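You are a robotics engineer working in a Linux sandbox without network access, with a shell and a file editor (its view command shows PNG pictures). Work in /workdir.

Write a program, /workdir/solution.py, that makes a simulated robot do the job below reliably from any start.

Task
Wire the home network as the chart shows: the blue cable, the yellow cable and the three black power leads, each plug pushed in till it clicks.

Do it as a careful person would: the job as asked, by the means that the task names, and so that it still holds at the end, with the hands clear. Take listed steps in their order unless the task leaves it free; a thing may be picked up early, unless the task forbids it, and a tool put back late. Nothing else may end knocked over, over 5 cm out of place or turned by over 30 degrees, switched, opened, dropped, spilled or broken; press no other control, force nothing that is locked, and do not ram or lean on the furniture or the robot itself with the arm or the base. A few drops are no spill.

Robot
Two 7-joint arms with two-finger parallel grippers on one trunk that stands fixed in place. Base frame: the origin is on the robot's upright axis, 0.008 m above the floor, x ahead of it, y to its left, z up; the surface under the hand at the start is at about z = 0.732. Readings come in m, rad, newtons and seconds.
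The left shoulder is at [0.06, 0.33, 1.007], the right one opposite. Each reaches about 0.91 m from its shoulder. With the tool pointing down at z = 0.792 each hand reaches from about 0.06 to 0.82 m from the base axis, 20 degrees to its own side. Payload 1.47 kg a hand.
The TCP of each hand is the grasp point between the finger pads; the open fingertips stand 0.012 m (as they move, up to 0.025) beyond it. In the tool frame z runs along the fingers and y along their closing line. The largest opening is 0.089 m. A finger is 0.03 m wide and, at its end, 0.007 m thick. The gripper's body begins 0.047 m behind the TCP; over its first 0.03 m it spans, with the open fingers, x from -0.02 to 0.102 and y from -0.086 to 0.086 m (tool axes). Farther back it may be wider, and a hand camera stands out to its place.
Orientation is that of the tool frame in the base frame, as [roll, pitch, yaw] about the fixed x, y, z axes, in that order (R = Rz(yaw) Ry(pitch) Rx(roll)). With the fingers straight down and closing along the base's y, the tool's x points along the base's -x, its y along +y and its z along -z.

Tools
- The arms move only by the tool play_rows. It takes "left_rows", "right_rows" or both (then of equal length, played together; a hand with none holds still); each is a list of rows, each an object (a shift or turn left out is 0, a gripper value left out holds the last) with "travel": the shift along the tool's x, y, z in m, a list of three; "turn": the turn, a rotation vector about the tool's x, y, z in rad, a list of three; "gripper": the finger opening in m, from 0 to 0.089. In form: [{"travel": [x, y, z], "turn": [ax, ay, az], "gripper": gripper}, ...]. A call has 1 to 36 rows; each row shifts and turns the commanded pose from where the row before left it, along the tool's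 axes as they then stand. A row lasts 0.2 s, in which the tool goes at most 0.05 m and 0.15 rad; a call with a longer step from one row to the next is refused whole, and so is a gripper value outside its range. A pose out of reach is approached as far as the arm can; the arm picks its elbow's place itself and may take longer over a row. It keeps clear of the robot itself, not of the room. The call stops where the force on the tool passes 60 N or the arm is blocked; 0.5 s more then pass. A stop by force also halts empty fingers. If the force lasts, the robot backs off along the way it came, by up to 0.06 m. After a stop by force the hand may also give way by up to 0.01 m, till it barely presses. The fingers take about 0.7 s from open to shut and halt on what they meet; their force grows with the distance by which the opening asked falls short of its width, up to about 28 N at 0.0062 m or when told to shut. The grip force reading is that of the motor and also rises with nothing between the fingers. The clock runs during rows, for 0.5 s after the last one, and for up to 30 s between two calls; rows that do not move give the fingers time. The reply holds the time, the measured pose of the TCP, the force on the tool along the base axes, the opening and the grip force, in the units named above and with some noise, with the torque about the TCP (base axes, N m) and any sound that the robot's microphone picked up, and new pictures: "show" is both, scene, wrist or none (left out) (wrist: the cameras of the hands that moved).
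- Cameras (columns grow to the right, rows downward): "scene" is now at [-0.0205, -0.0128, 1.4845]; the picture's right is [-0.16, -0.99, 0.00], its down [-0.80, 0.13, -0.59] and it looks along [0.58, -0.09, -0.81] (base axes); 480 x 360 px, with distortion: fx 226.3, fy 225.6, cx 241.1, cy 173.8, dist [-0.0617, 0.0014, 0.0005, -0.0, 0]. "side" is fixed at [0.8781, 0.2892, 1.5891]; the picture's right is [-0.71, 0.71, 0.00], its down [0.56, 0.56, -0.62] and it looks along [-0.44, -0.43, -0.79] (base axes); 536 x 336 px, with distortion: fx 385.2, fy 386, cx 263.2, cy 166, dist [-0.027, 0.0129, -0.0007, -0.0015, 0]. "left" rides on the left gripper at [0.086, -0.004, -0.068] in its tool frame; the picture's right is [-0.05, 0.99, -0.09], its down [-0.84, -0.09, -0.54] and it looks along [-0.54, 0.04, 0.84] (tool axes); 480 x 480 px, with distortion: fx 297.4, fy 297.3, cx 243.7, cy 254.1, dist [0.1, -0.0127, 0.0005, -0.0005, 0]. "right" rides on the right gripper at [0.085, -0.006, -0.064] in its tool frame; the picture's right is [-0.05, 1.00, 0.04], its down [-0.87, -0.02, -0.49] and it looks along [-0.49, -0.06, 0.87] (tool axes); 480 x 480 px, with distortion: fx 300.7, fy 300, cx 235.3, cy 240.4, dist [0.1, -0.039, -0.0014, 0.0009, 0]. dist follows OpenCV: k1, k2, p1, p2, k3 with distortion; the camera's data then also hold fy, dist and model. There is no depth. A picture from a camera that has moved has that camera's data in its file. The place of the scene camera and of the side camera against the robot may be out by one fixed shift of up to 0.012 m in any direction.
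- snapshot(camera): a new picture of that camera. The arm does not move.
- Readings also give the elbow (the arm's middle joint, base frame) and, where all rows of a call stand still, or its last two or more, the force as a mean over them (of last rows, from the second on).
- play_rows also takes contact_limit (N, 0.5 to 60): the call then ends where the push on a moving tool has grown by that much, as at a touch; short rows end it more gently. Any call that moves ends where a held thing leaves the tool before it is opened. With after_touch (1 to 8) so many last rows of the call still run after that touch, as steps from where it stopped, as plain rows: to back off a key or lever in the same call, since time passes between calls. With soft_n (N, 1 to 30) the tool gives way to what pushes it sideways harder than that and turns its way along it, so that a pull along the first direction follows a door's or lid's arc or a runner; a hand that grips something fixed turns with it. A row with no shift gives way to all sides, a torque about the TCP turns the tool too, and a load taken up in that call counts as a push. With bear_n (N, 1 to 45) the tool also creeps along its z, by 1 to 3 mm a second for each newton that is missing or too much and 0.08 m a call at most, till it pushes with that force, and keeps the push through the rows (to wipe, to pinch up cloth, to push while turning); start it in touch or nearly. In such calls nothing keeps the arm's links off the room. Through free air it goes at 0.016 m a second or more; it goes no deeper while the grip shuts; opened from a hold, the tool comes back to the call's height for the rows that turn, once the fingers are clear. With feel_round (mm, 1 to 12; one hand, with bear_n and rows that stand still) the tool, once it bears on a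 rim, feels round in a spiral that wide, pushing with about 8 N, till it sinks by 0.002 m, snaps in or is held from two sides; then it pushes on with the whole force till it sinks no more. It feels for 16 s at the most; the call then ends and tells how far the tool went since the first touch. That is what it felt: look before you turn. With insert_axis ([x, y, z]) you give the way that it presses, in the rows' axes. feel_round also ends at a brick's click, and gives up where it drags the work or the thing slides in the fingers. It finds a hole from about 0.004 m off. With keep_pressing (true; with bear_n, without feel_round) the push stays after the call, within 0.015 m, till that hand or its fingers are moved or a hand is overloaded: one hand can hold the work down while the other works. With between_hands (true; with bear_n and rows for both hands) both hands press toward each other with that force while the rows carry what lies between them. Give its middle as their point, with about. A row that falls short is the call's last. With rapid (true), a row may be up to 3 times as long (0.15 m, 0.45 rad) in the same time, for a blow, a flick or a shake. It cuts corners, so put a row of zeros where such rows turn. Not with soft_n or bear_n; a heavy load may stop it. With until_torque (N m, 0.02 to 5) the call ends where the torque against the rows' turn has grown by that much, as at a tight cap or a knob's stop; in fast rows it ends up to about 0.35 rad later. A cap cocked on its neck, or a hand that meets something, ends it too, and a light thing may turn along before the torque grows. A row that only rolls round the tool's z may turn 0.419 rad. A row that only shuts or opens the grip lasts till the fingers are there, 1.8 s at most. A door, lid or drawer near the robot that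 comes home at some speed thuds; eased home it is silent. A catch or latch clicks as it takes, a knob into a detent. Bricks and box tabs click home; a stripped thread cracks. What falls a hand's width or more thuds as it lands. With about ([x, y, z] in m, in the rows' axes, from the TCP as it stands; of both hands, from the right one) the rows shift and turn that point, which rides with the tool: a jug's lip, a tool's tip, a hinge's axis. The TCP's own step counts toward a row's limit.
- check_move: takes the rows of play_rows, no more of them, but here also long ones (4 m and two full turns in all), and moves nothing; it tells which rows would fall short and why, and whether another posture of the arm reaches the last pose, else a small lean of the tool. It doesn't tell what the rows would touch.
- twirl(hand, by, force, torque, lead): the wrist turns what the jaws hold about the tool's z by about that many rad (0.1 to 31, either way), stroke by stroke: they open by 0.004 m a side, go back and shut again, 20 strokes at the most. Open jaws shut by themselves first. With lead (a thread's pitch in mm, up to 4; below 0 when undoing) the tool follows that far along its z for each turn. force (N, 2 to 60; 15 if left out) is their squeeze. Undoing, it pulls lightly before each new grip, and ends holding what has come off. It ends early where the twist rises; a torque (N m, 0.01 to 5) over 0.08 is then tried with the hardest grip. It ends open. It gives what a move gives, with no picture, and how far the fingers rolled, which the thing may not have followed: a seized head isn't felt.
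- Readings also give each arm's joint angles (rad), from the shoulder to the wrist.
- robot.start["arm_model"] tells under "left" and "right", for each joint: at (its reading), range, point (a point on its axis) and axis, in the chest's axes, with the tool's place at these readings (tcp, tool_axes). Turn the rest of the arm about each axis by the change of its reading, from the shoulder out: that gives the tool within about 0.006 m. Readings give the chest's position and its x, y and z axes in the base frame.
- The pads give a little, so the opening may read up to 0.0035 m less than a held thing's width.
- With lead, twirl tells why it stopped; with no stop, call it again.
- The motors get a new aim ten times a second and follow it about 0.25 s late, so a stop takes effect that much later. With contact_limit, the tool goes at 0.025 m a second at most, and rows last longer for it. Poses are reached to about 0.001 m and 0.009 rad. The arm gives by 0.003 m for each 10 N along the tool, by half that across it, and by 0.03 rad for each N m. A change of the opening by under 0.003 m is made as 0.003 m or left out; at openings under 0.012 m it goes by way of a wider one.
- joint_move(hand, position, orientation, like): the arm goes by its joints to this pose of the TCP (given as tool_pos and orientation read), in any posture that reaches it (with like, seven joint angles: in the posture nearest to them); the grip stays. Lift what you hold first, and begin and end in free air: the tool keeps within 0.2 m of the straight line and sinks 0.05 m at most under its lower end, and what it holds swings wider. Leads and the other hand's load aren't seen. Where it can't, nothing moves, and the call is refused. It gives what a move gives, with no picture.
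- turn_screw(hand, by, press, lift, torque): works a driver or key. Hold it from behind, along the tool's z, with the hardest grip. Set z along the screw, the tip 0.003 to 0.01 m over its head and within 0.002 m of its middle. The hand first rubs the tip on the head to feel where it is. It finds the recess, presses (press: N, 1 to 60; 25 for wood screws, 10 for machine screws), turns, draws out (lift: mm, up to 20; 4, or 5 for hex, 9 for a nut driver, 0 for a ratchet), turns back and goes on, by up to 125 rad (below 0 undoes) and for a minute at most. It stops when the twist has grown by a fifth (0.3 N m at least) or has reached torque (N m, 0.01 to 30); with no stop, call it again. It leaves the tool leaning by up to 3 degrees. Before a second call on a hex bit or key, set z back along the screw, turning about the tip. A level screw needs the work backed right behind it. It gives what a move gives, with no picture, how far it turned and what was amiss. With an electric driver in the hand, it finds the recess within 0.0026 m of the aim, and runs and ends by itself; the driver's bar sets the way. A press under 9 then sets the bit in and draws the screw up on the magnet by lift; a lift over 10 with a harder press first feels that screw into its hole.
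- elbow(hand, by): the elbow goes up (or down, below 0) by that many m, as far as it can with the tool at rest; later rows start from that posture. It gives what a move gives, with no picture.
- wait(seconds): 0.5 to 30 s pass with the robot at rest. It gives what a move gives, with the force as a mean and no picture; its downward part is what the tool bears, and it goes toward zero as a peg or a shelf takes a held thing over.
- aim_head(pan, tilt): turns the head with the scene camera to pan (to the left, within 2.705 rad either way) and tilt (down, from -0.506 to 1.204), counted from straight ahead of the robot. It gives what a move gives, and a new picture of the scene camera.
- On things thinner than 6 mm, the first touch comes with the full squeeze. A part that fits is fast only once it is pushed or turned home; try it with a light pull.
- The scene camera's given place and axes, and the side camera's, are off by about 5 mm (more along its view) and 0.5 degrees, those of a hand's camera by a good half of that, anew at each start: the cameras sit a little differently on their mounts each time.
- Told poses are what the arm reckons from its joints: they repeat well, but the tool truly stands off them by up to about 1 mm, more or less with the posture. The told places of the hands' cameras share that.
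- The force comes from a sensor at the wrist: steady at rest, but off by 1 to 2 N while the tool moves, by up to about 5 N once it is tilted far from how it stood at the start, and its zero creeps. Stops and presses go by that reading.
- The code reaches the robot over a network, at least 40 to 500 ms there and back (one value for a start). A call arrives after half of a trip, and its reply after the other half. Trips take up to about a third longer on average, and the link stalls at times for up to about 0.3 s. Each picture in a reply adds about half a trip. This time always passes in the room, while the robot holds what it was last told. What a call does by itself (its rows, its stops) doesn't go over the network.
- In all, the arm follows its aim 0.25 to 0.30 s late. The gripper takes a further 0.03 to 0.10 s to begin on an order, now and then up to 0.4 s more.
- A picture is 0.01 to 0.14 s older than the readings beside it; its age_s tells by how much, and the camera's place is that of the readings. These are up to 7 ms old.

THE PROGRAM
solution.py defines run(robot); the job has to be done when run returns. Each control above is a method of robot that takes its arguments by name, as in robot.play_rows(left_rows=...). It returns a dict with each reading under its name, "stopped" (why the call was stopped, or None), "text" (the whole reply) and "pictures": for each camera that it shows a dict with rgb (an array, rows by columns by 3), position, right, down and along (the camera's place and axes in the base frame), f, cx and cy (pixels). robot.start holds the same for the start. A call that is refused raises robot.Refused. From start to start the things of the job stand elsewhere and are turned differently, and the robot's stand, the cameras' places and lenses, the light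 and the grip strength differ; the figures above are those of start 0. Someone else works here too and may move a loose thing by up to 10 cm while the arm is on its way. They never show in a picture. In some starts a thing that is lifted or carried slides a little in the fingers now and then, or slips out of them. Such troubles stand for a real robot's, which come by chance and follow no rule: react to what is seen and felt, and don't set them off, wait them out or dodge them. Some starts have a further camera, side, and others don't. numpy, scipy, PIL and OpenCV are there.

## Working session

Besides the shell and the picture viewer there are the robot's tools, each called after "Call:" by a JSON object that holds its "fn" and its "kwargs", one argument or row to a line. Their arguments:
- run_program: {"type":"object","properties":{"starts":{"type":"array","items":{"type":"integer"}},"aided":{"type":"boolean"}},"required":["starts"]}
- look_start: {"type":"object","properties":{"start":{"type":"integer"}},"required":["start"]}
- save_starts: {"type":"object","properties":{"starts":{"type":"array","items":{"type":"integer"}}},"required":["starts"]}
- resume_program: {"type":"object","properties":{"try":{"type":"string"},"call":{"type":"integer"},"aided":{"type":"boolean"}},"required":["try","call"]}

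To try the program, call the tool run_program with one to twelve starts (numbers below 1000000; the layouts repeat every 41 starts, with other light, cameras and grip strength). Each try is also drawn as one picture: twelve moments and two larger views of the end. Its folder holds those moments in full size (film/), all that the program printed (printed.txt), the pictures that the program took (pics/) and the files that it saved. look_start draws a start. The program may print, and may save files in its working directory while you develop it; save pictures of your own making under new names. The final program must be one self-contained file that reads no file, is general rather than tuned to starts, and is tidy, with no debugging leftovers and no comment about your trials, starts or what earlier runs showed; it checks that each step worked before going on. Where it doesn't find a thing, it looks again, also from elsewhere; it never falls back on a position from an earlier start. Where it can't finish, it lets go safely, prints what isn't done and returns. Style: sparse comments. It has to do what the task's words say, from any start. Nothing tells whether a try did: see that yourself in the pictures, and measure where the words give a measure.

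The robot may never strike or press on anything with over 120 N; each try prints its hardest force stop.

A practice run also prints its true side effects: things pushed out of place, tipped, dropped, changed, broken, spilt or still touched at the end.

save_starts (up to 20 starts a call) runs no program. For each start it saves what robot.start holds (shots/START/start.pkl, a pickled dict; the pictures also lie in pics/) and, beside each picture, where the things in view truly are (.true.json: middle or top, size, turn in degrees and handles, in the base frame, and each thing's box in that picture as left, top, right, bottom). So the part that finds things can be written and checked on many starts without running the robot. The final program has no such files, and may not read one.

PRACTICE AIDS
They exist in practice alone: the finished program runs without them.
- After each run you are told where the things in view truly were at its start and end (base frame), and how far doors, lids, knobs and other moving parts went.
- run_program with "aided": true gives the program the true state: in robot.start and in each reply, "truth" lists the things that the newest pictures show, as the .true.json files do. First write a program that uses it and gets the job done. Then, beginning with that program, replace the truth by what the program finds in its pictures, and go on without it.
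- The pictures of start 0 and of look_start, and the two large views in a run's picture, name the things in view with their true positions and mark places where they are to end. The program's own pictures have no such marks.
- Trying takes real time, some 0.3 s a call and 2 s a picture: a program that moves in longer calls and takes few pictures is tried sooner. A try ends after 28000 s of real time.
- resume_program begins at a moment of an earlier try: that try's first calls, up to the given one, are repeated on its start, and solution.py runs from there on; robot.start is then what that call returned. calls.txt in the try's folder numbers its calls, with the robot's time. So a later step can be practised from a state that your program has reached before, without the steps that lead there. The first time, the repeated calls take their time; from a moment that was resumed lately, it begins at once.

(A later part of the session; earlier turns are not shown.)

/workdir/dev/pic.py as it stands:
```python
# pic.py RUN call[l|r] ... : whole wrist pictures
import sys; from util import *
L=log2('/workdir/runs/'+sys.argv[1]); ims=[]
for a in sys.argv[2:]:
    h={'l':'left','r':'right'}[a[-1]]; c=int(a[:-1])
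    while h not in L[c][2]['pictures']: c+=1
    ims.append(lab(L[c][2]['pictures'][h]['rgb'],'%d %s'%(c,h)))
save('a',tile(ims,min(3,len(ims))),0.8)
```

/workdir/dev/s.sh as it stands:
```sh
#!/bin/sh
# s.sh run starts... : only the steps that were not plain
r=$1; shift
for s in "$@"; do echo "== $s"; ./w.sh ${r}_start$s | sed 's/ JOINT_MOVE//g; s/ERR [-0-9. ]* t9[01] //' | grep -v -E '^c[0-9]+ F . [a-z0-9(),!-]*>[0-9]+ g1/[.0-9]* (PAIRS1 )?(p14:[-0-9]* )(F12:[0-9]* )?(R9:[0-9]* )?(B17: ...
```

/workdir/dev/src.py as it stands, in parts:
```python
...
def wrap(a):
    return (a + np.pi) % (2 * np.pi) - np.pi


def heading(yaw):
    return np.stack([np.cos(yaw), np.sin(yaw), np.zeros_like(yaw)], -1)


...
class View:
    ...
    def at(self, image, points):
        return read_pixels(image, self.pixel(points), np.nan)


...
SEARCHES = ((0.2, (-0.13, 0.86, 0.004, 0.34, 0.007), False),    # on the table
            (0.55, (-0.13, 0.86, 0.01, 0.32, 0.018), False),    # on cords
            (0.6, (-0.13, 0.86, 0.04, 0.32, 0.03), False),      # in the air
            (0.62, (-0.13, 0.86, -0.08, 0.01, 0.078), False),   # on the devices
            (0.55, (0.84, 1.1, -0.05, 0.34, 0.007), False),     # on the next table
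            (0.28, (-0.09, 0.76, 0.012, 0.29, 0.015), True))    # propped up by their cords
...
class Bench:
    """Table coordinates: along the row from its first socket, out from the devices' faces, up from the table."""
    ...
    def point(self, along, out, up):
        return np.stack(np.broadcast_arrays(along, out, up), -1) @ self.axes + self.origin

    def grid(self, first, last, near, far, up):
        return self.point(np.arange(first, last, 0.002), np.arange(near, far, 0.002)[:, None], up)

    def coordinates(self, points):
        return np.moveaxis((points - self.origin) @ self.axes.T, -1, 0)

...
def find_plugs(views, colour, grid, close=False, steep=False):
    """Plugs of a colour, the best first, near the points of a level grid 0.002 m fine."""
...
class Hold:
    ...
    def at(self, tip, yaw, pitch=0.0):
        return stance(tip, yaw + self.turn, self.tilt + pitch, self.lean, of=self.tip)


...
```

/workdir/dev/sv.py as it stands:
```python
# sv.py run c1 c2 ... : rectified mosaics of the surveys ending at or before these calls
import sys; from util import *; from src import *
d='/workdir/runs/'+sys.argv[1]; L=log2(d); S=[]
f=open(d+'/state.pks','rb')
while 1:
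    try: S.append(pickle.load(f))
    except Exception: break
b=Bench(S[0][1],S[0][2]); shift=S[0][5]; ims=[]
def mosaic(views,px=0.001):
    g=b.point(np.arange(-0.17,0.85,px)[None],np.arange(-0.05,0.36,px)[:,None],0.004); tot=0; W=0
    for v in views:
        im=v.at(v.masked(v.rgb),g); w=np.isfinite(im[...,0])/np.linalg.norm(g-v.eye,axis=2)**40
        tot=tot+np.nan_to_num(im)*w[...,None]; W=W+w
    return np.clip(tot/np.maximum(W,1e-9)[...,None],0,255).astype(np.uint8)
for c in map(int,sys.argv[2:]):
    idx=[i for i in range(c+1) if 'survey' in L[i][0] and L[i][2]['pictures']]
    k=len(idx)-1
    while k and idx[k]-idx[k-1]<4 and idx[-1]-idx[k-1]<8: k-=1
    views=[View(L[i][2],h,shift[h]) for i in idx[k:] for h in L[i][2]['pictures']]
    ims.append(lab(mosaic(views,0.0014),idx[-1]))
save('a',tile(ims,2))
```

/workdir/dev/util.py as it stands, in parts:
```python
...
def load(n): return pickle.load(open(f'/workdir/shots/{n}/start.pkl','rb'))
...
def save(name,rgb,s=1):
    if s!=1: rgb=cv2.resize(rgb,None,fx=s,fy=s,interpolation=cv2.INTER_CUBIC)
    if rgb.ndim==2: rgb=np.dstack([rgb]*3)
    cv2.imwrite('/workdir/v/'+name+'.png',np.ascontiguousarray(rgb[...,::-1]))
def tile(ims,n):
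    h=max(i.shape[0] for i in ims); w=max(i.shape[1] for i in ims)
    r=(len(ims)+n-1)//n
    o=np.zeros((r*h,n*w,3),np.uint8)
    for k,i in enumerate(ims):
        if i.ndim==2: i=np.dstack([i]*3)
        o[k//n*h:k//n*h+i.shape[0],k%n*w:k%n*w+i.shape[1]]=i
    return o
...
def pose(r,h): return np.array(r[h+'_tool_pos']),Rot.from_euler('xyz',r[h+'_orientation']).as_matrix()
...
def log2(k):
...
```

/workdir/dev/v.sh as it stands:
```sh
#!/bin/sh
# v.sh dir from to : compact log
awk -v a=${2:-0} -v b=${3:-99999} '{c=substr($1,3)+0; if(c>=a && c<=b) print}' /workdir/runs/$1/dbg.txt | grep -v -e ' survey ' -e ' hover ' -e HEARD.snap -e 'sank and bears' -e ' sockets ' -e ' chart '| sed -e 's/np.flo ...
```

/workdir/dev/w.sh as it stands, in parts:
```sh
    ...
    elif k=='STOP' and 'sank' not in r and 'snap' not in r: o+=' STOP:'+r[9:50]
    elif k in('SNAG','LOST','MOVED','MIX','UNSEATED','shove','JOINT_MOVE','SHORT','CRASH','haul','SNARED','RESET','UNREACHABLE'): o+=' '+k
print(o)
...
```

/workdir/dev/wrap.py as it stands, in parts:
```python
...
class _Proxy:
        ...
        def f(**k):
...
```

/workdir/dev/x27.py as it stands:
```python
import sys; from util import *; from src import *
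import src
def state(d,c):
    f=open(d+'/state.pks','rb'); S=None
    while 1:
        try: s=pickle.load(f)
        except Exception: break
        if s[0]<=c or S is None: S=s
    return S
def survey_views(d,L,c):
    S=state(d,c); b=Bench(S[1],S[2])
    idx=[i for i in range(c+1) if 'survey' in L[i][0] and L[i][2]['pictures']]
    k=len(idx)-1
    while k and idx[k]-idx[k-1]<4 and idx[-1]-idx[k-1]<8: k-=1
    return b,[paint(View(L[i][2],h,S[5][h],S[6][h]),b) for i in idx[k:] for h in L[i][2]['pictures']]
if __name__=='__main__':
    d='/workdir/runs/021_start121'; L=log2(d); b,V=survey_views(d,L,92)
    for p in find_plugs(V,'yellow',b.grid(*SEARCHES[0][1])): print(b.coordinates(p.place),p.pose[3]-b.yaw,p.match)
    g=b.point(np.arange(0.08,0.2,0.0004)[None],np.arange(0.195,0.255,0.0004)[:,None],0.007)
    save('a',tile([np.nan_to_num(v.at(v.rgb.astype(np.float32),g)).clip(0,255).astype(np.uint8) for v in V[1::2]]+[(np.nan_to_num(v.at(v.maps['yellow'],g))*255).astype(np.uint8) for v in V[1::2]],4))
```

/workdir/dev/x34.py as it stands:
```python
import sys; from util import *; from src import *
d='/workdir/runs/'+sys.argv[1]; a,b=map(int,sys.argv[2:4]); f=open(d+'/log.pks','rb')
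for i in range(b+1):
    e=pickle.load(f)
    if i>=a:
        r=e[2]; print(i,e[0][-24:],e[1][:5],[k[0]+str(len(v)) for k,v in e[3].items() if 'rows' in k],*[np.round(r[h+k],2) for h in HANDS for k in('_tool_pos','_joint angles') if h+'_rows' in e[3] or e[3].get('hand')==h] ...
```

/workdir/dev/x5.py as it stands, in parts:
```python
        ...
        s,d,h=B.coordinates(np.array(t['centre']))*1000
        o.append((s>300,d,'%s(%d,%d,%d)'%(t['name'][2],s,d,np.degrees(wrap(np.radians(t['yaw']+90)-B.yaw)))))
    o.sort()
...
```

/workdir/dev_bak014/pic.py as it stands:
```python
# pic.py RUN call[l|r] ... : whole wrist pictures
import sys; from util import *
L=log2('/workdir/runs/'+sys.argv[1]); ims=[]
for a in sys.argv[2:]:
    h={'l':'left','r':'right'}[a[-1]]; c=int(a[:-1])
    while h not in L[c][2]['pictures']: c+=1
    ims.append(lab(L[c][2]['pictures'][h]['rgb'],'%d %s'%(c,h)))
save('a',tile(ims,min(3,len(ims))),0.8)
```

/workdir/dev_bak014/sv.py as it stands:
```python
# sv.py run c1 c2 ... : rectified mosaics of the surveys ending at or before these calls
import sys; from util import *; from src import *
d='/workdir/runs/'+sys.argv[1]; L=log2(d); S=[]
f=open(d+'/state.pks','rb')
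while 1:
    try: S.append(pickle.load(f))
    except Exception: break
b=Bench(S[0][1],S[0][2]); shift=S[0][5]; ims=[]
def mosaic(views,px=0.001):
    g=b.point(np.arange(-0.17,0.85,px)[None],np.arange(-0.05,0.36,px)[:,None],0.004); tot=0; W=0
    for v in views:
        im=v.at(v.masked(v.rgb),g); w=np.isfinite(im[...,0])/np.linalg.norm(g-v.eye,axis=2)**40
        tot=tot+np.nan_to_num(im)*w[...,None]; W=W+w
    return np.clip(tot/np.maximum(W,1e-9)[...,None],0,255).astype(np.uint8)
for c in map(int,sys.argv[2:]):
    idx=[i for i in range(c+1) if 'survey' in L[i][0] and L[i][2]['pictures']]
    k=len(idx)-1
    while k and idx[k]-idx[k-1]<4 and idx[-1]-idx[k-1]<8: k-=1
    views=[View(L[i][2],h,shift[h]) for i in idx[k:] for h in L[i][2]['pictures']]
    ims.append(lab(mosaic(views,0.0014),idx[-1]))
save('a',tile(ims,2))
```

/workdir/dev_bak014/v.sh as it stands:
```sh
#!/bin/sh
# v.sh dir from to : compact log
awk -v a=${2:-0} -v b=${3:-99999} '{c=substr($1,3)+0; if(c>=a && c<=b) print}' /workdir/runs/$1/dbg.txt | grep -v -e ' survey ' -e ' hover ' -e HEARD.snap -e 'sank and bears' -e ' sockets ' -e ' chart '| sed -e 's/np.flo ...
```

Call:
{"fn": "run_program", "kwargs": {
  "starts": [334,375,416,457,498,539],
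  "aided": true
}}

```text
start 334: the program ran to its end; ended at 1856 s after 767 calls; force stops 0; side effects: none; picture: runs/029_start334/film.png
truly, at the start (base frame, m): blue network cable middle [0.319, 0.081, 0.751]; blue network plug middle [0.297, 0.384, 0.755], turned 4.0 degrees; blue network plug middle [0.341, -0.221, 0.755], turned -176.0 degrees; yellow network cable middle [0.252, 0.095, 0.751]; yellow network plug middle [0.347, 0.278, 0.756], turned -42.0 degrees; yellow network plug middle [0.3, -0.092, 0.755], turned -139.0 degrees; black power lead middle [0.497, 0.084, 0.751]; black power plug middle [0.492, 0.366, 0.754], turned 1.0 degrees; black power plug middle [0.503, -0.197, 0.754], turned -179.0 degrees; black power lead middle [0.49, 0.029, 0.752]; black power plug middle [0.534, 0.305, 0.754], turned -10.0 degrees; black power plug middle [0.4, -0.226, 0.754], turned 140.0 degrees; black power lead middle [0.456, 0.022, 0.752]; black power plug middle [0.377, 0.286, 0.754], turned 25.0 degrees; black power plug middle [0.543, -0.236, 0.755], turned -158.0 degrees; wiring chart middle [0.807, 0.091, 0.883], turned -88.0 degrees
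truly, at the end (base frame, m): blue network cable middle [0.43, -0.067, 0.767]; blue network plug middle [0.549, 0.127, 0.793], turned -87.0 degrees; blue network plug middle [0.564, -0.25, 0.792], turned -88.0 degrees; yellow network cable middle [0.428, 0.248, 0.772]; yellow network plug middle [0.542, 0.306, 0.792], turned -88.0 degrees; yellow network plug middle [0.546, 0.214, 0.793], turned -87.0 degrees; black power lead middle [0.45, 0.155, 0.761]; black power plug middle [0.537, 0.365, 0.792], turned -87.0 degrees; black power plug middle [0.553, -0.014, 0.792], turned -86.0 degrees; black power lead middle [0.478, 0.043, 0.764]; black power plug middle [0.549, 0.081, 0.792], turned -87.0 degrees; black power plug middle [0.555, -0.061, 0.792], turned 104.0 degrees; black power lead middle [0.467, -0.026, 0.767]; black power plug middle [0.557, -0.109, 0.793], turned -88.0 degrees; black power plug middle [0.53, 0.009, 0.758], turned -58.0 degrees
Not done: a black plug is not plugged in
real time 2101

start 375: the program ran to its end; ended at 1035 s after 415 calls; force stops 0; side effects: none; picture: runs/029_start375/film.png
truly, at the start (base frame, m): blue network cable middle [0.319, 0.081, 0.751]; blue network plug middle [0.297, 0.384, 0.755], turned 4.0 degrees; blue network plug middle [0.341, -0.221, 0.755], turned -176.0 degrees; yellow network cable middle [0.252, 0.095, 0.751]; yellow network plug middle [0.347, 0.278, 0.756], turned -42.0 degrees; yellow network plug middle [0.3, -0.093, 0.755], turned -139.0 degrees; black power lead middle [0.497, 0.084, 0.751]; black power plug middle [0.492, 0.366, 0.754], turned 1.0 degrees; black power plug middle [0.503, -0.197, 0.754], turned -179.0 degrees; black power lead middle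 [0.491, 0.029, 0.752]; black power plug middle [0.534, 0.305, 0.754], turned -10.0 degrees; black power plug middle [0.4, -0.226, 0.754], turned 140.0 degrees; black power lead middle [0.455, 0.022, 0.752]; black power plug middle [0.377, 0.288, 0.754], turned 26.0 degrees; black power plug middle [0.543, -0.236, 0.755], turned -158.0 degrees
truly, at the end (base frame, m): blue network cable middle [0.431, -0.065, 0.767]; blue network plug middle [0.549, 0.127, 0.792], turned -88.0 degrees; blue network plug middle [0.565, -0.25, 0.792], turned -88.0 degrees; yellow network cable middle [0.428, 0.249, 0.772]; yellow network plug middle [0.542, 0.306, 0.792], turned -88.0 degrees; yellow network plug middle [0.546, 0.215, 0.793], turned -88.0 degrees; black power lead middle [0.466, 0.144, 0.765]; black power plug middle [0.538, 0.366, 0.792], turned 94.0 degrees; black power plug middle [0.553, -0.013, 0.792], turned -87.0 degrees; black power lead middle [0.481, 0.006, 0.767]; black power plug middle [0.549, 0.081, 0.792], turned -88.0 degrees; black power plug middle [0.555, -0.061, 0.793], turned -145.0 degrees; black power lead middle [0.492, -0.08, 0.772]; black power plug middle [0.557, -0.109, 0.792], turned -88.0 degrees; black power plug middle [0.561, -0.204, 0.792], turned -36.0 degrees
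real time 1456

start 416: the program ran to its end; ended at 1004 s after 407 calls; force stops 0; side effects: none; picture: runs/029_start416/film.png
truly, at the start (base frame, m): blue network cable middle [0.319, 0.082, 0.751]; blue network plug middle [0.297, 0.384, 0.755], turned 4.0 degrees; blue network plug middle [0.341, -0.221, 0.755], turned -176.0 degrees; yellow network cable middle [0.251, 0.095, 0.751]; yellow network plug middle [0.346, 0.278, 0.756], turned -41.0 degrees; yellow network plug middle [0.3, -0.092, 0.755], turned -139.0 degrees; black power lead middle [0.497, 0.085, 0.751]; black power plug middle [0.492, 0.366, 0.754], turned 1.0 degrees; black power plug middle [0.503, -0.196, 0.754], turned -179.0 degrees; black power lead middle [0.49, 0.029, 0.752]; black power plug middle [0.534, 0.306, 0.754], turned -10.0 degrees; black power plug middle [0.4, -0.226, 0.754], turned 140.0 degrees; black power lead middle [0.456, 0.02, 0.752]; black power plug middle [0.378, 0.283, 0.754], turned 19.0 degrees; black power plug middle [0.543, -0.235, 0.755], turned -159.0 degrees
truly, at the end (base frame, m): blue network cable middle [0.429, -0.064, 0.766]; blue network plug middle [0.549, 0.127, 0.792], turned -87.0 degrees; blue network plug middle [0.563, -0.249, 0.792], turned -90.0 degrees; yellow network cable middle [0.428, 0.249, 0.772]; yellow network plug middle [0.542, 0.306, 0.792], turned -88.0 degrees; yellow network plug middle [0.546, 0.215, 0.793], turned -88.0 degrees; black power lead middle [0.459, 0.144, 0.764]; black power plug middle [0.538, 0.366, 0.792], turned -87.0 degrees; black power plug middle [0.553, -0.013, 0.792], turned -88.0 degrees; black power lead middle [0.481, 0.029, 0.763]; black power plug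 middle [0.549, 0.081, 0.792], turned -88.0 degrees; black power plug middle [0.555, -0.061, 0.792], turned 128.0 degrees; black power lead middle [0.48, -0.063, 0.777]; black power plug middle [0.557, -0.109, 0.792], turned -88.0 degrees; black power plug middle [0.561, -0.204, 0.792], turned 98.0 degrees
real time 1547

start 457: the program ran to its end; ended at 1147 s after 435 calls; force stops 0; side effects: none; picture: runs/029_start457/film.png
truly, at the start (base frame, m): blue network cable middle [0.319, 0.082, 0.751]; blue network plug middle [0.297, 0.384, 0.755], turned 4.0 degrees; blue network plug middle [0.341, -0.221, 0.755], turned -176.0 degrees; yellow network cable middle [0.252, 0.094, 0.751]; yellow network plug middle [0.347, 0.278, 0.756], turned -41.0 degrees; yellow network plug middle [0.299, -0.094, 0.755], turned -139.0 degrees; black power lead middle [0.497, 0.085, 0.751]; black power plug middle [0.492, 0.366, 0.754], turned 1.0 degrees; black power plug middle [0.503, -0.196, 0.754], turned -179.0 degrees; black power lead middle [0.491, 0.029, 0.752]; black power plug middle [0.534, 0.306, 0.754], turned -10.0 degrees; black power plug middle [0.4, -0.226, 0.754], turned 140.0 degrees; black power lead middle [0.455, 0.023, 0.752]; black power plug middle [0.377, 0.289, 0.754], turned 27.0 degrees; black power plug middle [0.544, -0.236, 0.755], turned -157.0 degrees
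truly, at the end (base frame, m): blue network cable middle [0.431, -0.066, 0.767]; blue network plug middle [0.549, 0.127, 0.793], turned -88.0 degrees; blue network plug middle [0.565, -0.249, 0.792], turned -88.0 degrees; yellow network cable middle [0.429, 0.255, 0.773]; yellow network plug middle [0.542, 0.306, 0.792], turned -88.0 degrees; yellow network plug middle [0.546, 0.215, 0.793], turned -88.0 degrees; black power lead middle [0.474, 0.14, 0.765]; black power plug middle [0.537, 0.365, 0.792], turned -140.0 degrees; black power plug middle [0.553, -0.013, 0.793], turned -88.0 degrees; black power lead middle [0.487, 0.008, 0.768]; black power plug middle [0.549, 0.081, 0.792], turned -88.0 degrees; black power plug middle [0.555, -0.061, 0.793], turned -164.0 degrees; black power lead middle [0.479, -0.088, 0.773]; black power plug middle [0.557, -0.109, 0.792], turned -88.0 degrees; black power plug middle [0.561, -0.204, 0.793], turned -141.0 degrees
real time 1564

start 498: the program ran to its end; ended at 1678 s after 670 calls; force stops 0; side effects: none; picture: runs/029_start498/film.png
truly, at the start (base frame, m): blue network cable middle [0.319, 0.081, 0.751]; blue network plug middle [0.297, 0.384, 0.755], turned 4.0 degrees; blue network plug middle [0.341, -0.221, 0.755], turned -176.0 degrees; yellow network cable middle [0.252, 0.094, 0.751]; yellow network plug middle [0.346, 0.278, 0.756], turned -41.0 degrees; yellow network plug middle [0.3, -0.093, 0.755], turned -139.0 degrees; black power lead middle [0.497, 0.084, 0.751]; black power plug middle [0.492, 0.366, 0.754], turned 1.0 degrees; black power plug middle [0.503, -0.197, 0.754], turned -179.0 degrees; black power lead middle [0.49, 0.029, 0.752]; black power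 plug middle [0.534, 0.305, 0.754], turned -10.0 degrees; black power plug middle [0.4, -0.227, 0.754], turned 140.0 degrees; black power lead middle [0.456, 0.022, 0.752]; black power plug middle [0.377, 0.287, 0.754], turned 26.0 degrees; black power plug middle [0.544, -0.236, 0.755], turned -158.0 degrees
truly, at the end (base frame, m): blue network cable middle [0.43, -0.066, 0.766]; blue network plug middle [0.549, 0.127, 0.792], turned -88.0 degrees; blue network plug middle [0.564, -0.25, 0.792], turned -89.0 degrees; yellow network cable middle [0.428, 0.249, 0.771]; yellow network plug middle [0.542, 0.306, 0.792], turned -88.0 degrees; yellow network plug middle [0.546, 0.215, 0.792], turned -88.0 degrees; black power lead middle [0.456, 0.16, 0.764]; black power plug middle [0.538, 0.365, 0.792], turned -88.0 degrees; black power plug middle [0.553, -0.013, 0.792], turned -87.0 degrees; black power lead middle [0.477, 0.04, 0.767]; black power plug middle [0.549, 0.081, 0.792], turned -87.0 degrees; black power plug middle [0.554, -0.061, 0.792], turned 166.0 degrees; black power lead middle [0.475, -0.027, 0.777]; black power plug middle [0.557, -0.109, 0.793], turned -88.0 degrees; black power plug middle [0.559, -0.054, 0.759], turned 29.0 degrees
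Not done: a black plug is not plugged in
real time 2195

start 539: the program ran to its end; ended at 1699 s after 650 calls; force stops 0; side effects: none; picture: runs/029_start539/film.png
truly, at the start (base frame, m): blue network cable middle [0.319, 0.082, 0.751]; blue network plug middle [0.297, 0.384, 0.755], turned 4.0 degrees; blue network plug middle [0.341, -0.221, 0.755], turned -176.0 degrees; yellow network cable middle [0.252, 0.094, 0.751]; yellow network plug middle [0.347, 0.278, 0.756], turned -42.0 degrees; yellow network plug middle [0.299, -0.094, 0.755], turned -139.0 degrees; black power lead middle [0.497, 0.085, 0.751]; black power plug middle [0.492, 0.366, 0.754], turned 1.0 degrees; black power plug middle [0.503, -0.196, 0.754], turned -179.0 degrees; black power lead middle [0.49, 0.029, 0.752]; black power plug middle [0.534, 0.306, 0.754], turned -10.0 degrees; black power plug middle [0.4, -0.227, 0.754], turned 140.0 degrees; black power lead middle [0.455, 0.022, 0.752]; black power plug middle [0.377, 0.289, 0.754], turned 27.0 degrees; black power plug middle [0.544, -0.236, 0.755], turned -157.0 degrees
truly, at the end (base frame, m): blue network cable middle [0.43, -0.064, 0.767]; blue network plug middle [0.549, 0.127, 0.792], turned -87.0 degrees; blue network plug middle [0.564, -0.249, 0.792], turned -89.0 degrees; yellow network cable middle [0.428, 0.25, 0.771]; yellow network plug middle [0.542, 0.306, 0.792], turned -89.0 degrees; yellow network plug middle [0.546, 0.215, 0.793], turned -87.0 degrees; black power lead middle [0.484, 0.134, 0.766]; black power plug middle [0.538, 0.365, 0.792], turned -131.0 degrees; black power plug middle [0.552, -0.013, 0.792], turned -88.0 degrees; black power lead middle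 [0.456, 0.052, 0.777]; black power plug middle [0.549, 0.081, 0.792], turned -88.0 degrees; black power plug middle [0.555, -0.061, 0.792], turned -88.0 degrees; black power lead middle [0.498, -0.117, 0.77]; black power plug middle [0.556, -0.109, 0.792], turned -89.0 degrees; black power plug middle [0.561, -0.204, 0.792], turned 93.0 degrees
real time 2836
```

```bash
cd /workdir/dev; for k in 334 498; do echo == $k; ./w.sh 029_start$k | sed 's/ JOINT_MOVE//g; s/ MIX//g' | cut -c1-170 | head -28; done; ./s.sh 029 375 416 457 539 | sed 's/ JOINT_MOVE//g; s/ MIX//g' | cut -c1-170
```

```text
== 334

c30 S l a2(60,21,5,72)->5 g0/.001 END PAIRS1 lay(15,120,92 c0.00)
c58 F r a3(556,72,7,-92)->6 g1/.106 p14:8 OK
c82 F l a2(19,119,7,87)->5 g1/.000 p14:5 R9:9 OK
c108 S r a5(403,47,15,-43)!->9 ERR 0.6 -1.3 0.0 -174 t62 g0/.000 short0.0010 spare-0.0280
c128 S l a5(254,85,15,151)!->9 NONE
c137 S l a5(242,319,7,91)!->9 NONE
c148 F l a4(71,179,7,114)->8 g1/.005 p14:5 R9:7 B17:9 OK
c175 F l a0(-1,58,7,99)->0 g1/.000 p14:-0 F12:8 OK
c203 S r l7(443,272,7,-50)->2 g0/.050 lay(480,120,-19 c0.00)
c225 F l l6(98,244,7,91)->1 g0/.000 short0.0008 spare-0.0018 END lay(90,200,93 c0.00)
c247 F l l6(90,200,7,87)->1 g1/.000 p14:6 R9:11 OK
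c273 F l l7(421,177,7,-88)->2 g1/.091 p14:-2 F12:1 R9:5 B17:5 B22:5 B26:5 R12:11 OK
c305 F r a1(540,174,7,-77)!->7 ERR 1.3 -0.4 1.0 -172 t90 g1/.000 p14:2 F12:8 OK
c331 F r a5(345,33,7,35)!->9 ERR 0.8 -0.9 0.6 -79 t74 g0/.001 short0.0005 spare-0.0120
c347 S l a5(354,29,7,16)!->9 ERR -0.6 -0.4 -2.0 -72 t82 tow0.055/0.055 pinch0.0
c368 F l a5(357,36,7,31)->9 ERR -0.2 -1.9 -3.0 -2 t86 tow0.0471/0.0569
c382 F l a5(357,36,7,31)->9 ERR -0.2 -1.6 -3.0 -2 t86 tow0.0471/0.0569
c397 F l a5(357,36,7,35)->9 ERR 0.1 -1.8 -3.0 -4 t86 tow0.047/0.0568
c410 F l a5(357,36,7,31)->9 ERR 0.0 -1.7 -3.0 -3 t86 tow0.0471/0.0569
c425 F l a5(357,36,7,35)->9 ERR -0.3 -1.7 -3.0 -5 t86 tow0.0469/0.0763
c438 F r u9(573,233,7,-88)->10 g1/.000 p14:-2 F12:10 OK
c465 F l u8(125,246,7,91)->4 g1/.000 p14:0 F12:11 OK
c492 F l a5(357,36,7,35)->9 ERR -0.3 -1.6 -3.0 -2 t86 tow0.047/0.0764
c507 F l a5(357,36,7,35)->9 ERR -0.5 -1.4 -3.0 -3 t86 tow0.047/0.0568
c522 F l a5(357,36,7,35)->9 ERR -0.3 -1.7 -3.0 -3 t86 tow0.047/0.0764
c535 F l a5(357,36,7,31)->9 ERR -0.2 -1.7 -3.0 -3 t86 tow0.047/0.0731
c548 F l a5(357,35,7,35)->9 ERR -0.2 -1.7 -3.0 -3 t86 tow0.0471/0.0569
== 498

c30 S l a4(59,21,5,76)->8 g0/.000 END PAIRS1 lay(15,120,92 c0.00)
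c58 F r a3(558,73,7,-92)->6 g1/.098 p14:6 R9:10 OK
c84 F l a4(13,119,7,91)->5 g1/.000 p14:3 R9:5 B17:5 B22:8 OK
c111 F l a0(40,185,7,102)->8 g0/.000 lay(135,200,106 c0.00)
c134 S l a5(256,117,15,162)!->9 ERR -102.4 12.6 -36.3 -132 t93 g0/.005 short0.0019 spare-0.0072
c152 S l a5(258,116,15,162)!->9 NONE
c163 F l a0(106,206,7,76)->8 g1/.000 p14:3 F12:8 OK
c191 F l a2(-27,59,7,98)->0 g1/.000 p14:6 R9:10 OK
c217 S r l7(448,276,7,-54)->2 g0/.003 lay(465,200,-51 c0.00)
c239 F l l6(53,241,7,72)->1 g0/.000 short0.0005 spare-0.0010 END lay(60,200,76 c0.00)
c263 F l l6(60,202,7,68)->1 g1/.000 p14:-1 F12:5 R9:8 B17:8 B22:10 B26:18 lay(75,160,71 c0.00)
c298 F l l6(85,165,7,68)->1 g1/.000 p14:4 R9:6 B17:7 B22:8 B26:18 OK SNARED
c328 S l a5(325,144,7,-99)!->9 ERR -133.1 -46.5 -37.3 -109 t92 g0/.003 short0.0010 spare-0.0060
c348 F l l7(385,225,7,-88)->2 g1/.003 p14:7 R9:12 OK
c373 F r a1(564,150,7,-96)!->7 ERR 1.3 0.5 0.7 -89 t90 g1/.000 p14:3 R9:6 OK
c398 F l a5(320,141,7,-103)!->9 ERR -124.1 -25.2 -37.3 54 t91 g0/.041 short0.0009 spare-0.0076
c417 F l a5(321,137,7,-111)!->9 ERR -120.0 -28.7 -37.3 47 t91 g0/.032 short0.0016 spare-0.0080
c435 F l a5(322,133,7,-114)!->9 NONE
c446 F r u9(574,235,7,-85)->10 g1/.000 p14:6 R9:12 OK haul
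c472 F r a5(603,33,7,-66)!->9 NONE haul
c482 F r a5(603,33,7,-66)!->9 NONE
c493 F l u8(132,258,7,95)->4 g1/.000 p14:4 R9:6 B17:7 B22:8 B26:14 R12:17 lay(180,220,94 c0.00)
c526 F l u8(178,220,7,83)->4 g1/.000 p14:5 R9:7 B17:7 B22:8 B26:18 OK haul
c554 F r a5(603,33,7,-66)!->9 NONE haul
c565 F r a5(603,33,7,-66)!->9 NONE haul
c576 F r a5(603,33,7,-66)!->9 NONE haul
c586 F r a5(603,33,7,-66)!->9 NONE haul
== 375
c80 F r a5(556,112,7,-84)->6 g1/.000 p14:1 F12:4 R9:5 B17:5 B22:5 B26:9 OK
c137 F l a0(67,179,7,121)->8 g1/.001 p14:3 R9:4 B17:4 B22:5 B26:8 OK
== 416
c140 S r a5(408,76,7,-6)!->9 ERR 0.2 -0.1 0.1 -90 t67 g0/.058 short0.0049 spare0.0006 lay(615,80,0 c0.00) SNAG
== 457
c211 F l l7(389,226,7,-92)->2 g0/.000 STOP:n row 1 (left hand): the held thing left  short0.0014 spare-0.0290
c230 F l l7(373,224,7,-88)->2 g1/.142 tow0.1591/0.1657 pinch0.0044
c282 F r a1(632,186,7,-137)->7 g1/.000 p14:2 F12:3 R9:4 B17:4 B22:4 B26:8 OK
== 539
c187 F l l6(59,244,7,80)->1 g0/.000 short0.0008 spare-0.0010 END lay(60,200,83 c0.00)
c234 F l l7(386,224,7,-88)->2 g1/.157 tow0.1033/0.1033 pinch0.0045
c257 F l l7(414,165,7,-92)->2 g1/.113 p14:-3 F12:-2 F12:6 R9:9 B17:9 B22:13 B26:15 R12:24 lay(390,200,-95 c0.00) SNAG SNAG
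c348 F l a3(387,81,7,98)!->7 ERR 1.1 -0.4 -0.5 90 t78 g1/.031 short0.0157 spare-1.0000
c364 F r a3(386,82,7,98)!->7 ERR 1.2 -0.8 -0.2 91 t79 g1/.063 short0.0083 spare-1.0000
c380 F r a3(382,84,7,95)!->7 ERR 2.1 -0.6 -0.7 90 t81 g1/.026 tow0.0548/0.0548 pinch0.0032
c403 F r a3(383,87,7,94)!->7 ERR 1.6 -0.0 0.2 89 t83 g1/.042 short0.0039 spare0.0005 STOP:n row 1 (right hand): the held thing left SNAG SNAG
c429 F r a3(384,85,7,98)!->7 ERR 2.5 0.0 4.2 90 t77 g0/.006 tow0.0471/0.0126 pinch0.0032
c453 F l a3(420,62,7,53)!->7 ERR 1.1 0.0 0.1 89 t68 g1/.036 p14:-2 F12:16 lay(390,120,55 c0.00)
c506 F r u9(574,234,7,-88)->10 g1/.000 p14:4 R9:6 B17:6 B22:7 B26:11 OK
```

```bash
cd /workdir/dev; python3 sv.py 029_start498 30 60 85 640
```

```text
(no output)
```

View /workdir/v/a.png

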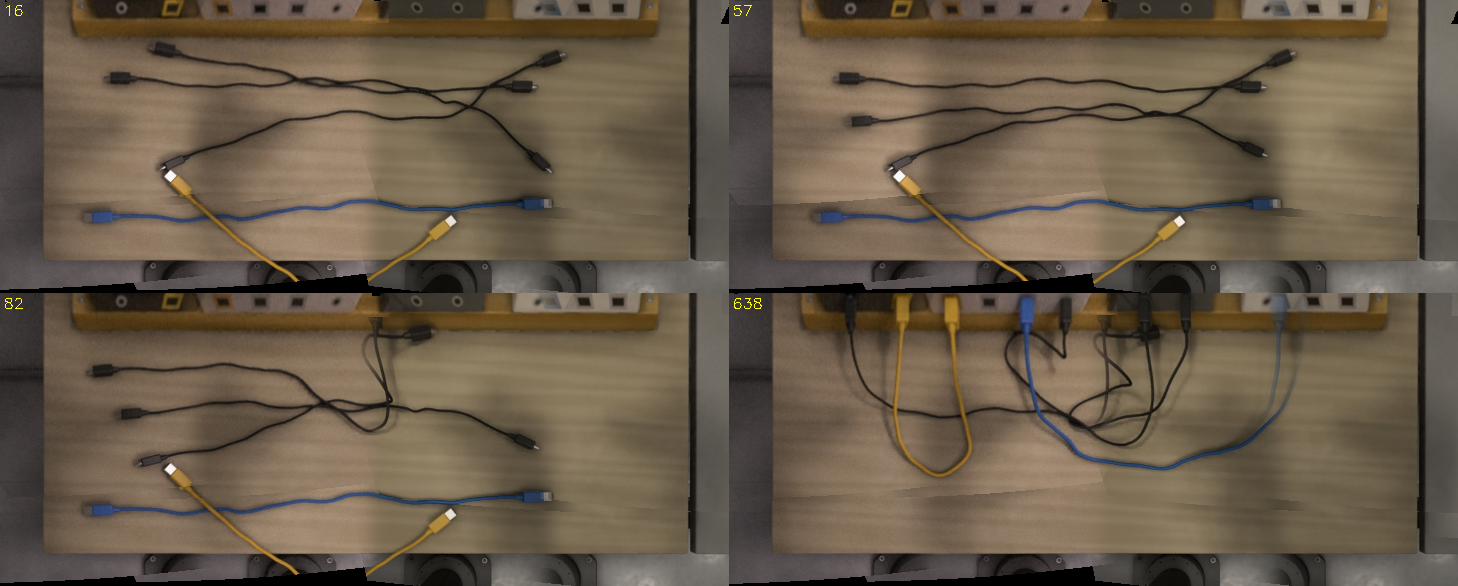

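```bash
cd /workdir/dev; sh v.sh 029_start498 80 135 | grep -E "survey black" | cut -c1-330; python3 x40.py 029_498:84 029_498:111 029_498:134 029_498:348 029_498:640;  sh v.sh 029_start334 331 397 | grep -v -E "survey|JOINT|elbow" | cut -c1-200; python3 pic.py 029_start334 369l 371l 372l; cp ../v/a.png ../v/b.png; python3 pic.py 029_start498 80r 81r 82r; python3 -c "
from PIL import Image; import numpy as np
Image.fromarray(np.vstack([np.array(Image.open('/workdir/v/%s.png'%k)) for k in 'ba'])).save('/workdir/v/a.png')"
```

```text
029_start498 84 truth {(419, 10, 9, 18)}
   black 0.6s (-18,66,15 y-167 p51 m0.46 ) (19,124,15 y-174 p63 m0.43 ) (419,15,15 y-84 p0 m0.26 TRUE e7 t18)
029_start498 111 truth {(419, 10, 9, 18)}
   black 0.5s (568,154,15 y166 p71 m0.46 ) (-21,66,15 y-163 p47 m0.45 ) (420,15,15 y-77 p0 m0.28 TRUE e7 t18)
029_start498 134 truth {(419, 10, 9, 18)}
   black 0.5s (256,117,15 y162 p58 m0.46 ) (568,154,15 y166 p71 m0.46 ) (-22,65,15 y173 p50 m0.43 ) (420,15,15 y-69 p0 m0.21 TRUE e7 t18)
029_start498 348 truth {(419, 10, 10, 19)}
   black 0.2s (567,154,15 y170 p67 m0.48 ) (418,15,15 y-81 p0 m0.24 TRUE e7 t19)
029_start498 640 truth {(419, 10, 10, 18)}
   black 0.2s (418,15,15 y-81 p0 m0.26 TRUE e7 t18)
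[c331 t849] FETCH right a5(345,33,7,35 m0.39 ERR -0.1 1.8 -2.0 -68 t74) socket 9 tries 1 
[c335 t857] inspect a5(343,30,9,24 m0.76 ERR 0.8 -0.9 0.6 -79 t74) raw 6.2 [-0.36 -0.09]
[c335 t857] grasp [ 0.459 0.04 -0.2 ] cost 0.71 ready 0 blocked 0.001 width 0.012
[c339 t867] pick short 0.0005 spare -0.0120 [-0.6 -0.9 4. ] 22.5
[c347 t882] SHIFT left a5(354,29,7,16 m0.80 ERR -0.5 2.3 -1.0 -67 t82) socket 9 tries 1 
[c351 t890] inspect a5(355,26,6,10 m0.79 ERR -0.6 -0.4 -2.0 -72 t82) raw 5.5 [-0.21 -0.06]
[c351 t890] tow cord 36 leash 0.055 cost 0.055 [0.37 0.079 0.002]
[c351 t890] tow to [0.296 0.08 0.003] 0.2558 0.1175 -1.1 0.1393
[c355 t902] cord [0.371 0.079 0.016] 3.6396 0.8302
[c360 t911] pinch 0.0 0.006 [ 0.6 -1.1 1.5]
[c368 t927] FETCH left a5(357,36,7,31 m0.52) socket 9 tries 2 
[c372 t936] inspect a5(357,35,6,27 m0.72 ERR -0.2 -1.9 -3.0 -2 t86) raw 6.0 [-0.12 0.38]
[c372 t936] tow cord 36 leash 0.0471 cost 0.0569 [0.379 0.078 0.003]
[c372 t936] tow to [0.436 0.079 0.003] 0.4777 0.101 0.6 0.1774
[c376 t948] cord [0.378 0.078 0.01 ] 3.8264 0.966
[c382 t962] FETCH left a5(357,36,7,31 m0.51) socket 9 tries 3 
[c386 t970] inspect a5(356,36,6,26 m0.74 ERR -0.2 -1.6 -3.0 -2 t86) raw 5.8 [-0.15 0.44]
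[c386 t970] tow cord 36 leash 0.0471 cost 0.0569 [0.379 0.078 0.003]
[c386 t970] tow to [0.437 0.078 0.003] 0.4785 0.0992 0.6 0.1754
[c390 t983] cord [0.378 0.078 0.01 ] 3.8189 0.961
[c397 t999] FETCH left a5(357,36,7,35 m0.46) socket 9 tries 4 
```

View /workdir/v/a.png

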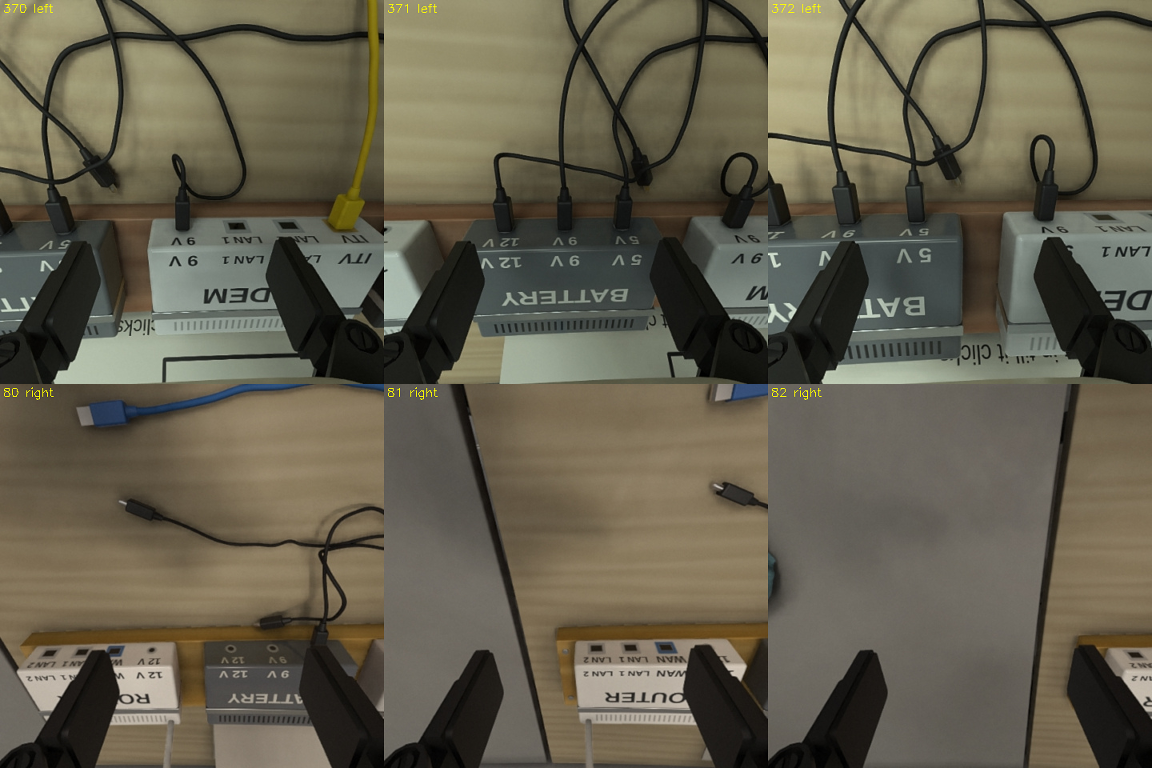

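```bash
cd /workdir/dev; python3 x34.py 029_start334 372 378 | cut -c1-110; cat > /tmp/t.py <<'EOF'
from x27 import *
d='/workdir/runs/029_start498'; L=log2(d); ims=[]
for c in (84,640):
    b,V=survey_views(d,L,c)
    g=b.point(np.arange(0.37,0.47,0.0005)[None],np.arange(-0.025,0.045,0.0005)[:,None],0.009)
    W=[v for v in V if np.isfinite(v.at(v.maps['black'],b.point(.419,.01,.009)))]
    print(len(W),[(*(b.coordinates(f.place)*1000).astype(int).tolist(),int(np.degrees(wrap(f.pose[3]-b.yaw))),round(float(f.match),2)) for f in find_plugs(V,'black',b.grid(*SEARCHES[0][1]))])
    W=(W*4)[:5]
    ims+=[np.nan_to_num(v.at(v.rgb.astype(np.float32),g)*1.6).clip(0,255).astype(np.uint8) for v in W]+[(np.nan_to_num(v.at(v.maps['black'],g))*255).astype(np.uint8) for v in W]
save('a',tile(ims,5))
EOF
PYTHONPATH=.:$PYTHONPATH python3 /tmp/t.py
```

```text
372 nspect/look_closely/look play_ ['l4'] [0.56 0.01 0.86] [-0.12  0.99  1.06  1.32 -0.67  1.44 -2.2 ]
373 w/drag/look_closely/park play_ ['l15'] [0.4  0.56 0.97] [-2.17  0.96  1.96  2.18 -0.86  1.51 -3.  ]
374 w/drag/look_closely/look play_ ['r12'] [ 0.5  -0.09  0.87] [-0.63  0.7   1.31  1.96 -0.72  1.14 -2.18]
375 w/drag/look_closely/look play_ ['r5'] [0.5  0.05 0.87] [-0.12  0.83  1.12  1.61 -0.74  1.24 -2.02]
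376 w/drag/look_closely/look play_ ['r5'] [ 0.57 -0.02  0.86] [-0.12  1.    1.07  1.29 -0.69  1.46 -2.28]
377 survey/look play_ ['l11', 'r11'] [0.36 0.36 0.94] [-2.05  0.86  2.15  2.47 -0.64  1.44 -2.59] [ 0.39 -0.34
378 survey/look play_ ['l6', 'r6'] [0.37 0.16 0.94] [-1.58  0.49  2.15  2.36 -0.33  1.22 -2.31] [ 0.38 -0.14  
3 [(562, 158, 7, -114, 0.81), (40, 185, 7, 102, 0.7), (13, 119, 7, 91, 0.65), (-25, 61, 7, 95, 0.61), (244, 320, 7, -84, 0.41), (234, 320, 7, -118, 0.32), (418, 9, 7, -73, 0.27), (218, 321, 7, 106, 0.23), (473, 319, 7, -99, 0.21)]
3 [(414, 3, 7, 170, 0.34), (322, 133, 7, -114, 0.32)]
```

View /workdir/v/a.png

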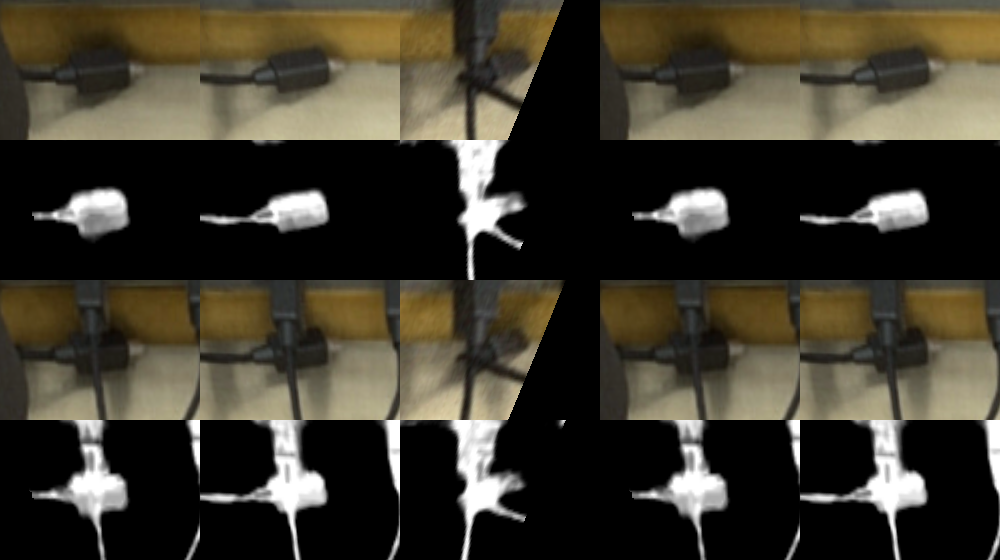

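```bash
cd /workdir/dev; cat > x42.py <<'EOF'
import glob,pickle; from src import *
def states(d):
    f=open(d+'/state.pks','rb'); o=[]
    while 1:
        try: o.append(pickle.load(f))
        except Exception: return o
def cross(a,b):
    M=np.c_[-heading(a[3])[:2],heading(b[3])[:2]]
    return np.linalg.solve(M+1e-9*np.eye(2),(b-a)[:2])
ev=[];quiet={}
for d in sorted(glob.glob('/workdir/runs/02[1-69]_*')):
    try: S=states(d)
    except Exception: continue
    k=int(d.split('start')[1])
    for s,t in zip(S,S[1:]):
        b=Bench(s[1],s[2]); P,Q=s[8],t[8]
        A=[i for i in range(10) if Q[i]['seated'] and not P[i]['seated']]
        if not A: continue
        i=A[0]; f=lambda p:'(%d,%d,%d)'%(*b.coordinates(p['pose'][:3])[:2]*1000,np.degrees(wrap(p['pose'][3]-b.yaw)))
        for j in range(10):
            if j==i or P[j]['seated'] or P[j]['match']<0.45 or P[j]['end']!=P[i]['end']: continue
            mv=np.linalg.norm(P[j]['pose'][:2]-Q[j]['pose'][:2]) if Q[j]['match'] else 9
            u=cross(P[i]['pose'],P[j]['pose']); pred=(u>0).all() and (u<0.15).all()
            inner=b.coordinates(P[j]['pose'][:3])[1]<b.coordinates(P[i]['pose'][:3])[1]
            if mv>0.05 and (mv==9 or b.coordinates(Q[j]['pose'][:3])[1]<0.1 or pred): ev.append((k%41,'%s c%d %s%d%s->%s drags %s%d%s->%s %s %s'%(d[14:].replace('start',''),s[0],P[i]['colour'][2],i,f(P[i]),Q[i]['socket'],P[j]['colour'][2],j,f(P[j]),f(Q[j]) if mv<9 else 'lost',(u*1000).astype(int) if pred else '','inner'*bool(inner))))
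            elif pred and inner: quiet[(k%41,P[j]['colour'])]=quiet.get((k%41,P[j]['colour']),0)+1
for e in sorted(ev): print(*e)
print(quiet)
EOF
python3 x42.py
```

```text
6 025_88 c58 a1(560,71,-92)->6 drags a5(601,32,-66)->(406,24,-96) [42 91] inner
6 026_47 c58 a3(557,73,-92)->6 drags a5(600,34,-69)->(346,10,91) [ 56 106] inner
6 026_88 c58 a3(560,71,-92)->6 drags a5(601,32,-69)->lost [ 57 105] inner
6 029_334 c58 a3(556,72,-92)->6 drags a5(601,33,-65)->(403,45,-84) [39 91] inner
6 029_416 c85 a3(561,73,-88)->6 drags a5(603,35,-69)->(411,82,162) [ 65 114] inner
6 029_498 c58 a3(558,73,-92)->6 drags a5(603,33,-66)->lost [42 94] inner
15 023_56 c169 l6(-23,249,133)->1 drags u8(146,77,6)->(91,71,39)  inner
16 024_57 c55 a5(528,96,-71)->6 drags a3(647,120,-94)->(428,33,-161)  
16 025_98 c58 a5(556,98,-79)->6 drags a3(663,131,-98)->(608,32,-60)  
24 021_106 c266 l7(424,198,-102)->2 drags a1(570,99,-72)->(463,92,-87)  inner
36 022_118 c225 a3(560,73,-86)->7 drags a5(763,125,-89)->(680,99,-97)  
36 026_77 c250 a1(572,86,-79)->7 drags a5(734,131,-105)->(602,8,-90)  
39 022_121 c127 a1(592,107,-103)->6 drags a5(624,124,-110)->(456,31,16) [35 70] 
39 022_121 c431 u8(84,179,91)->4 drags a0(121,193,118)->(189,320,-99) [66 32] 
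{(24, 'yellow'): 2, (27, 'black'): 1, (33, 'black'): 1, (4, 'black'): 2, (30, 'yellow'): 1, (7, 'black'): 2, (39, 'black'): 1, (18, 'black'): 1, (25, 'black'): 1, (25, 'blue'): 1, (34, 'yellow'): 1, (14, 'black'): 1, (6, 'black'): 2}
```

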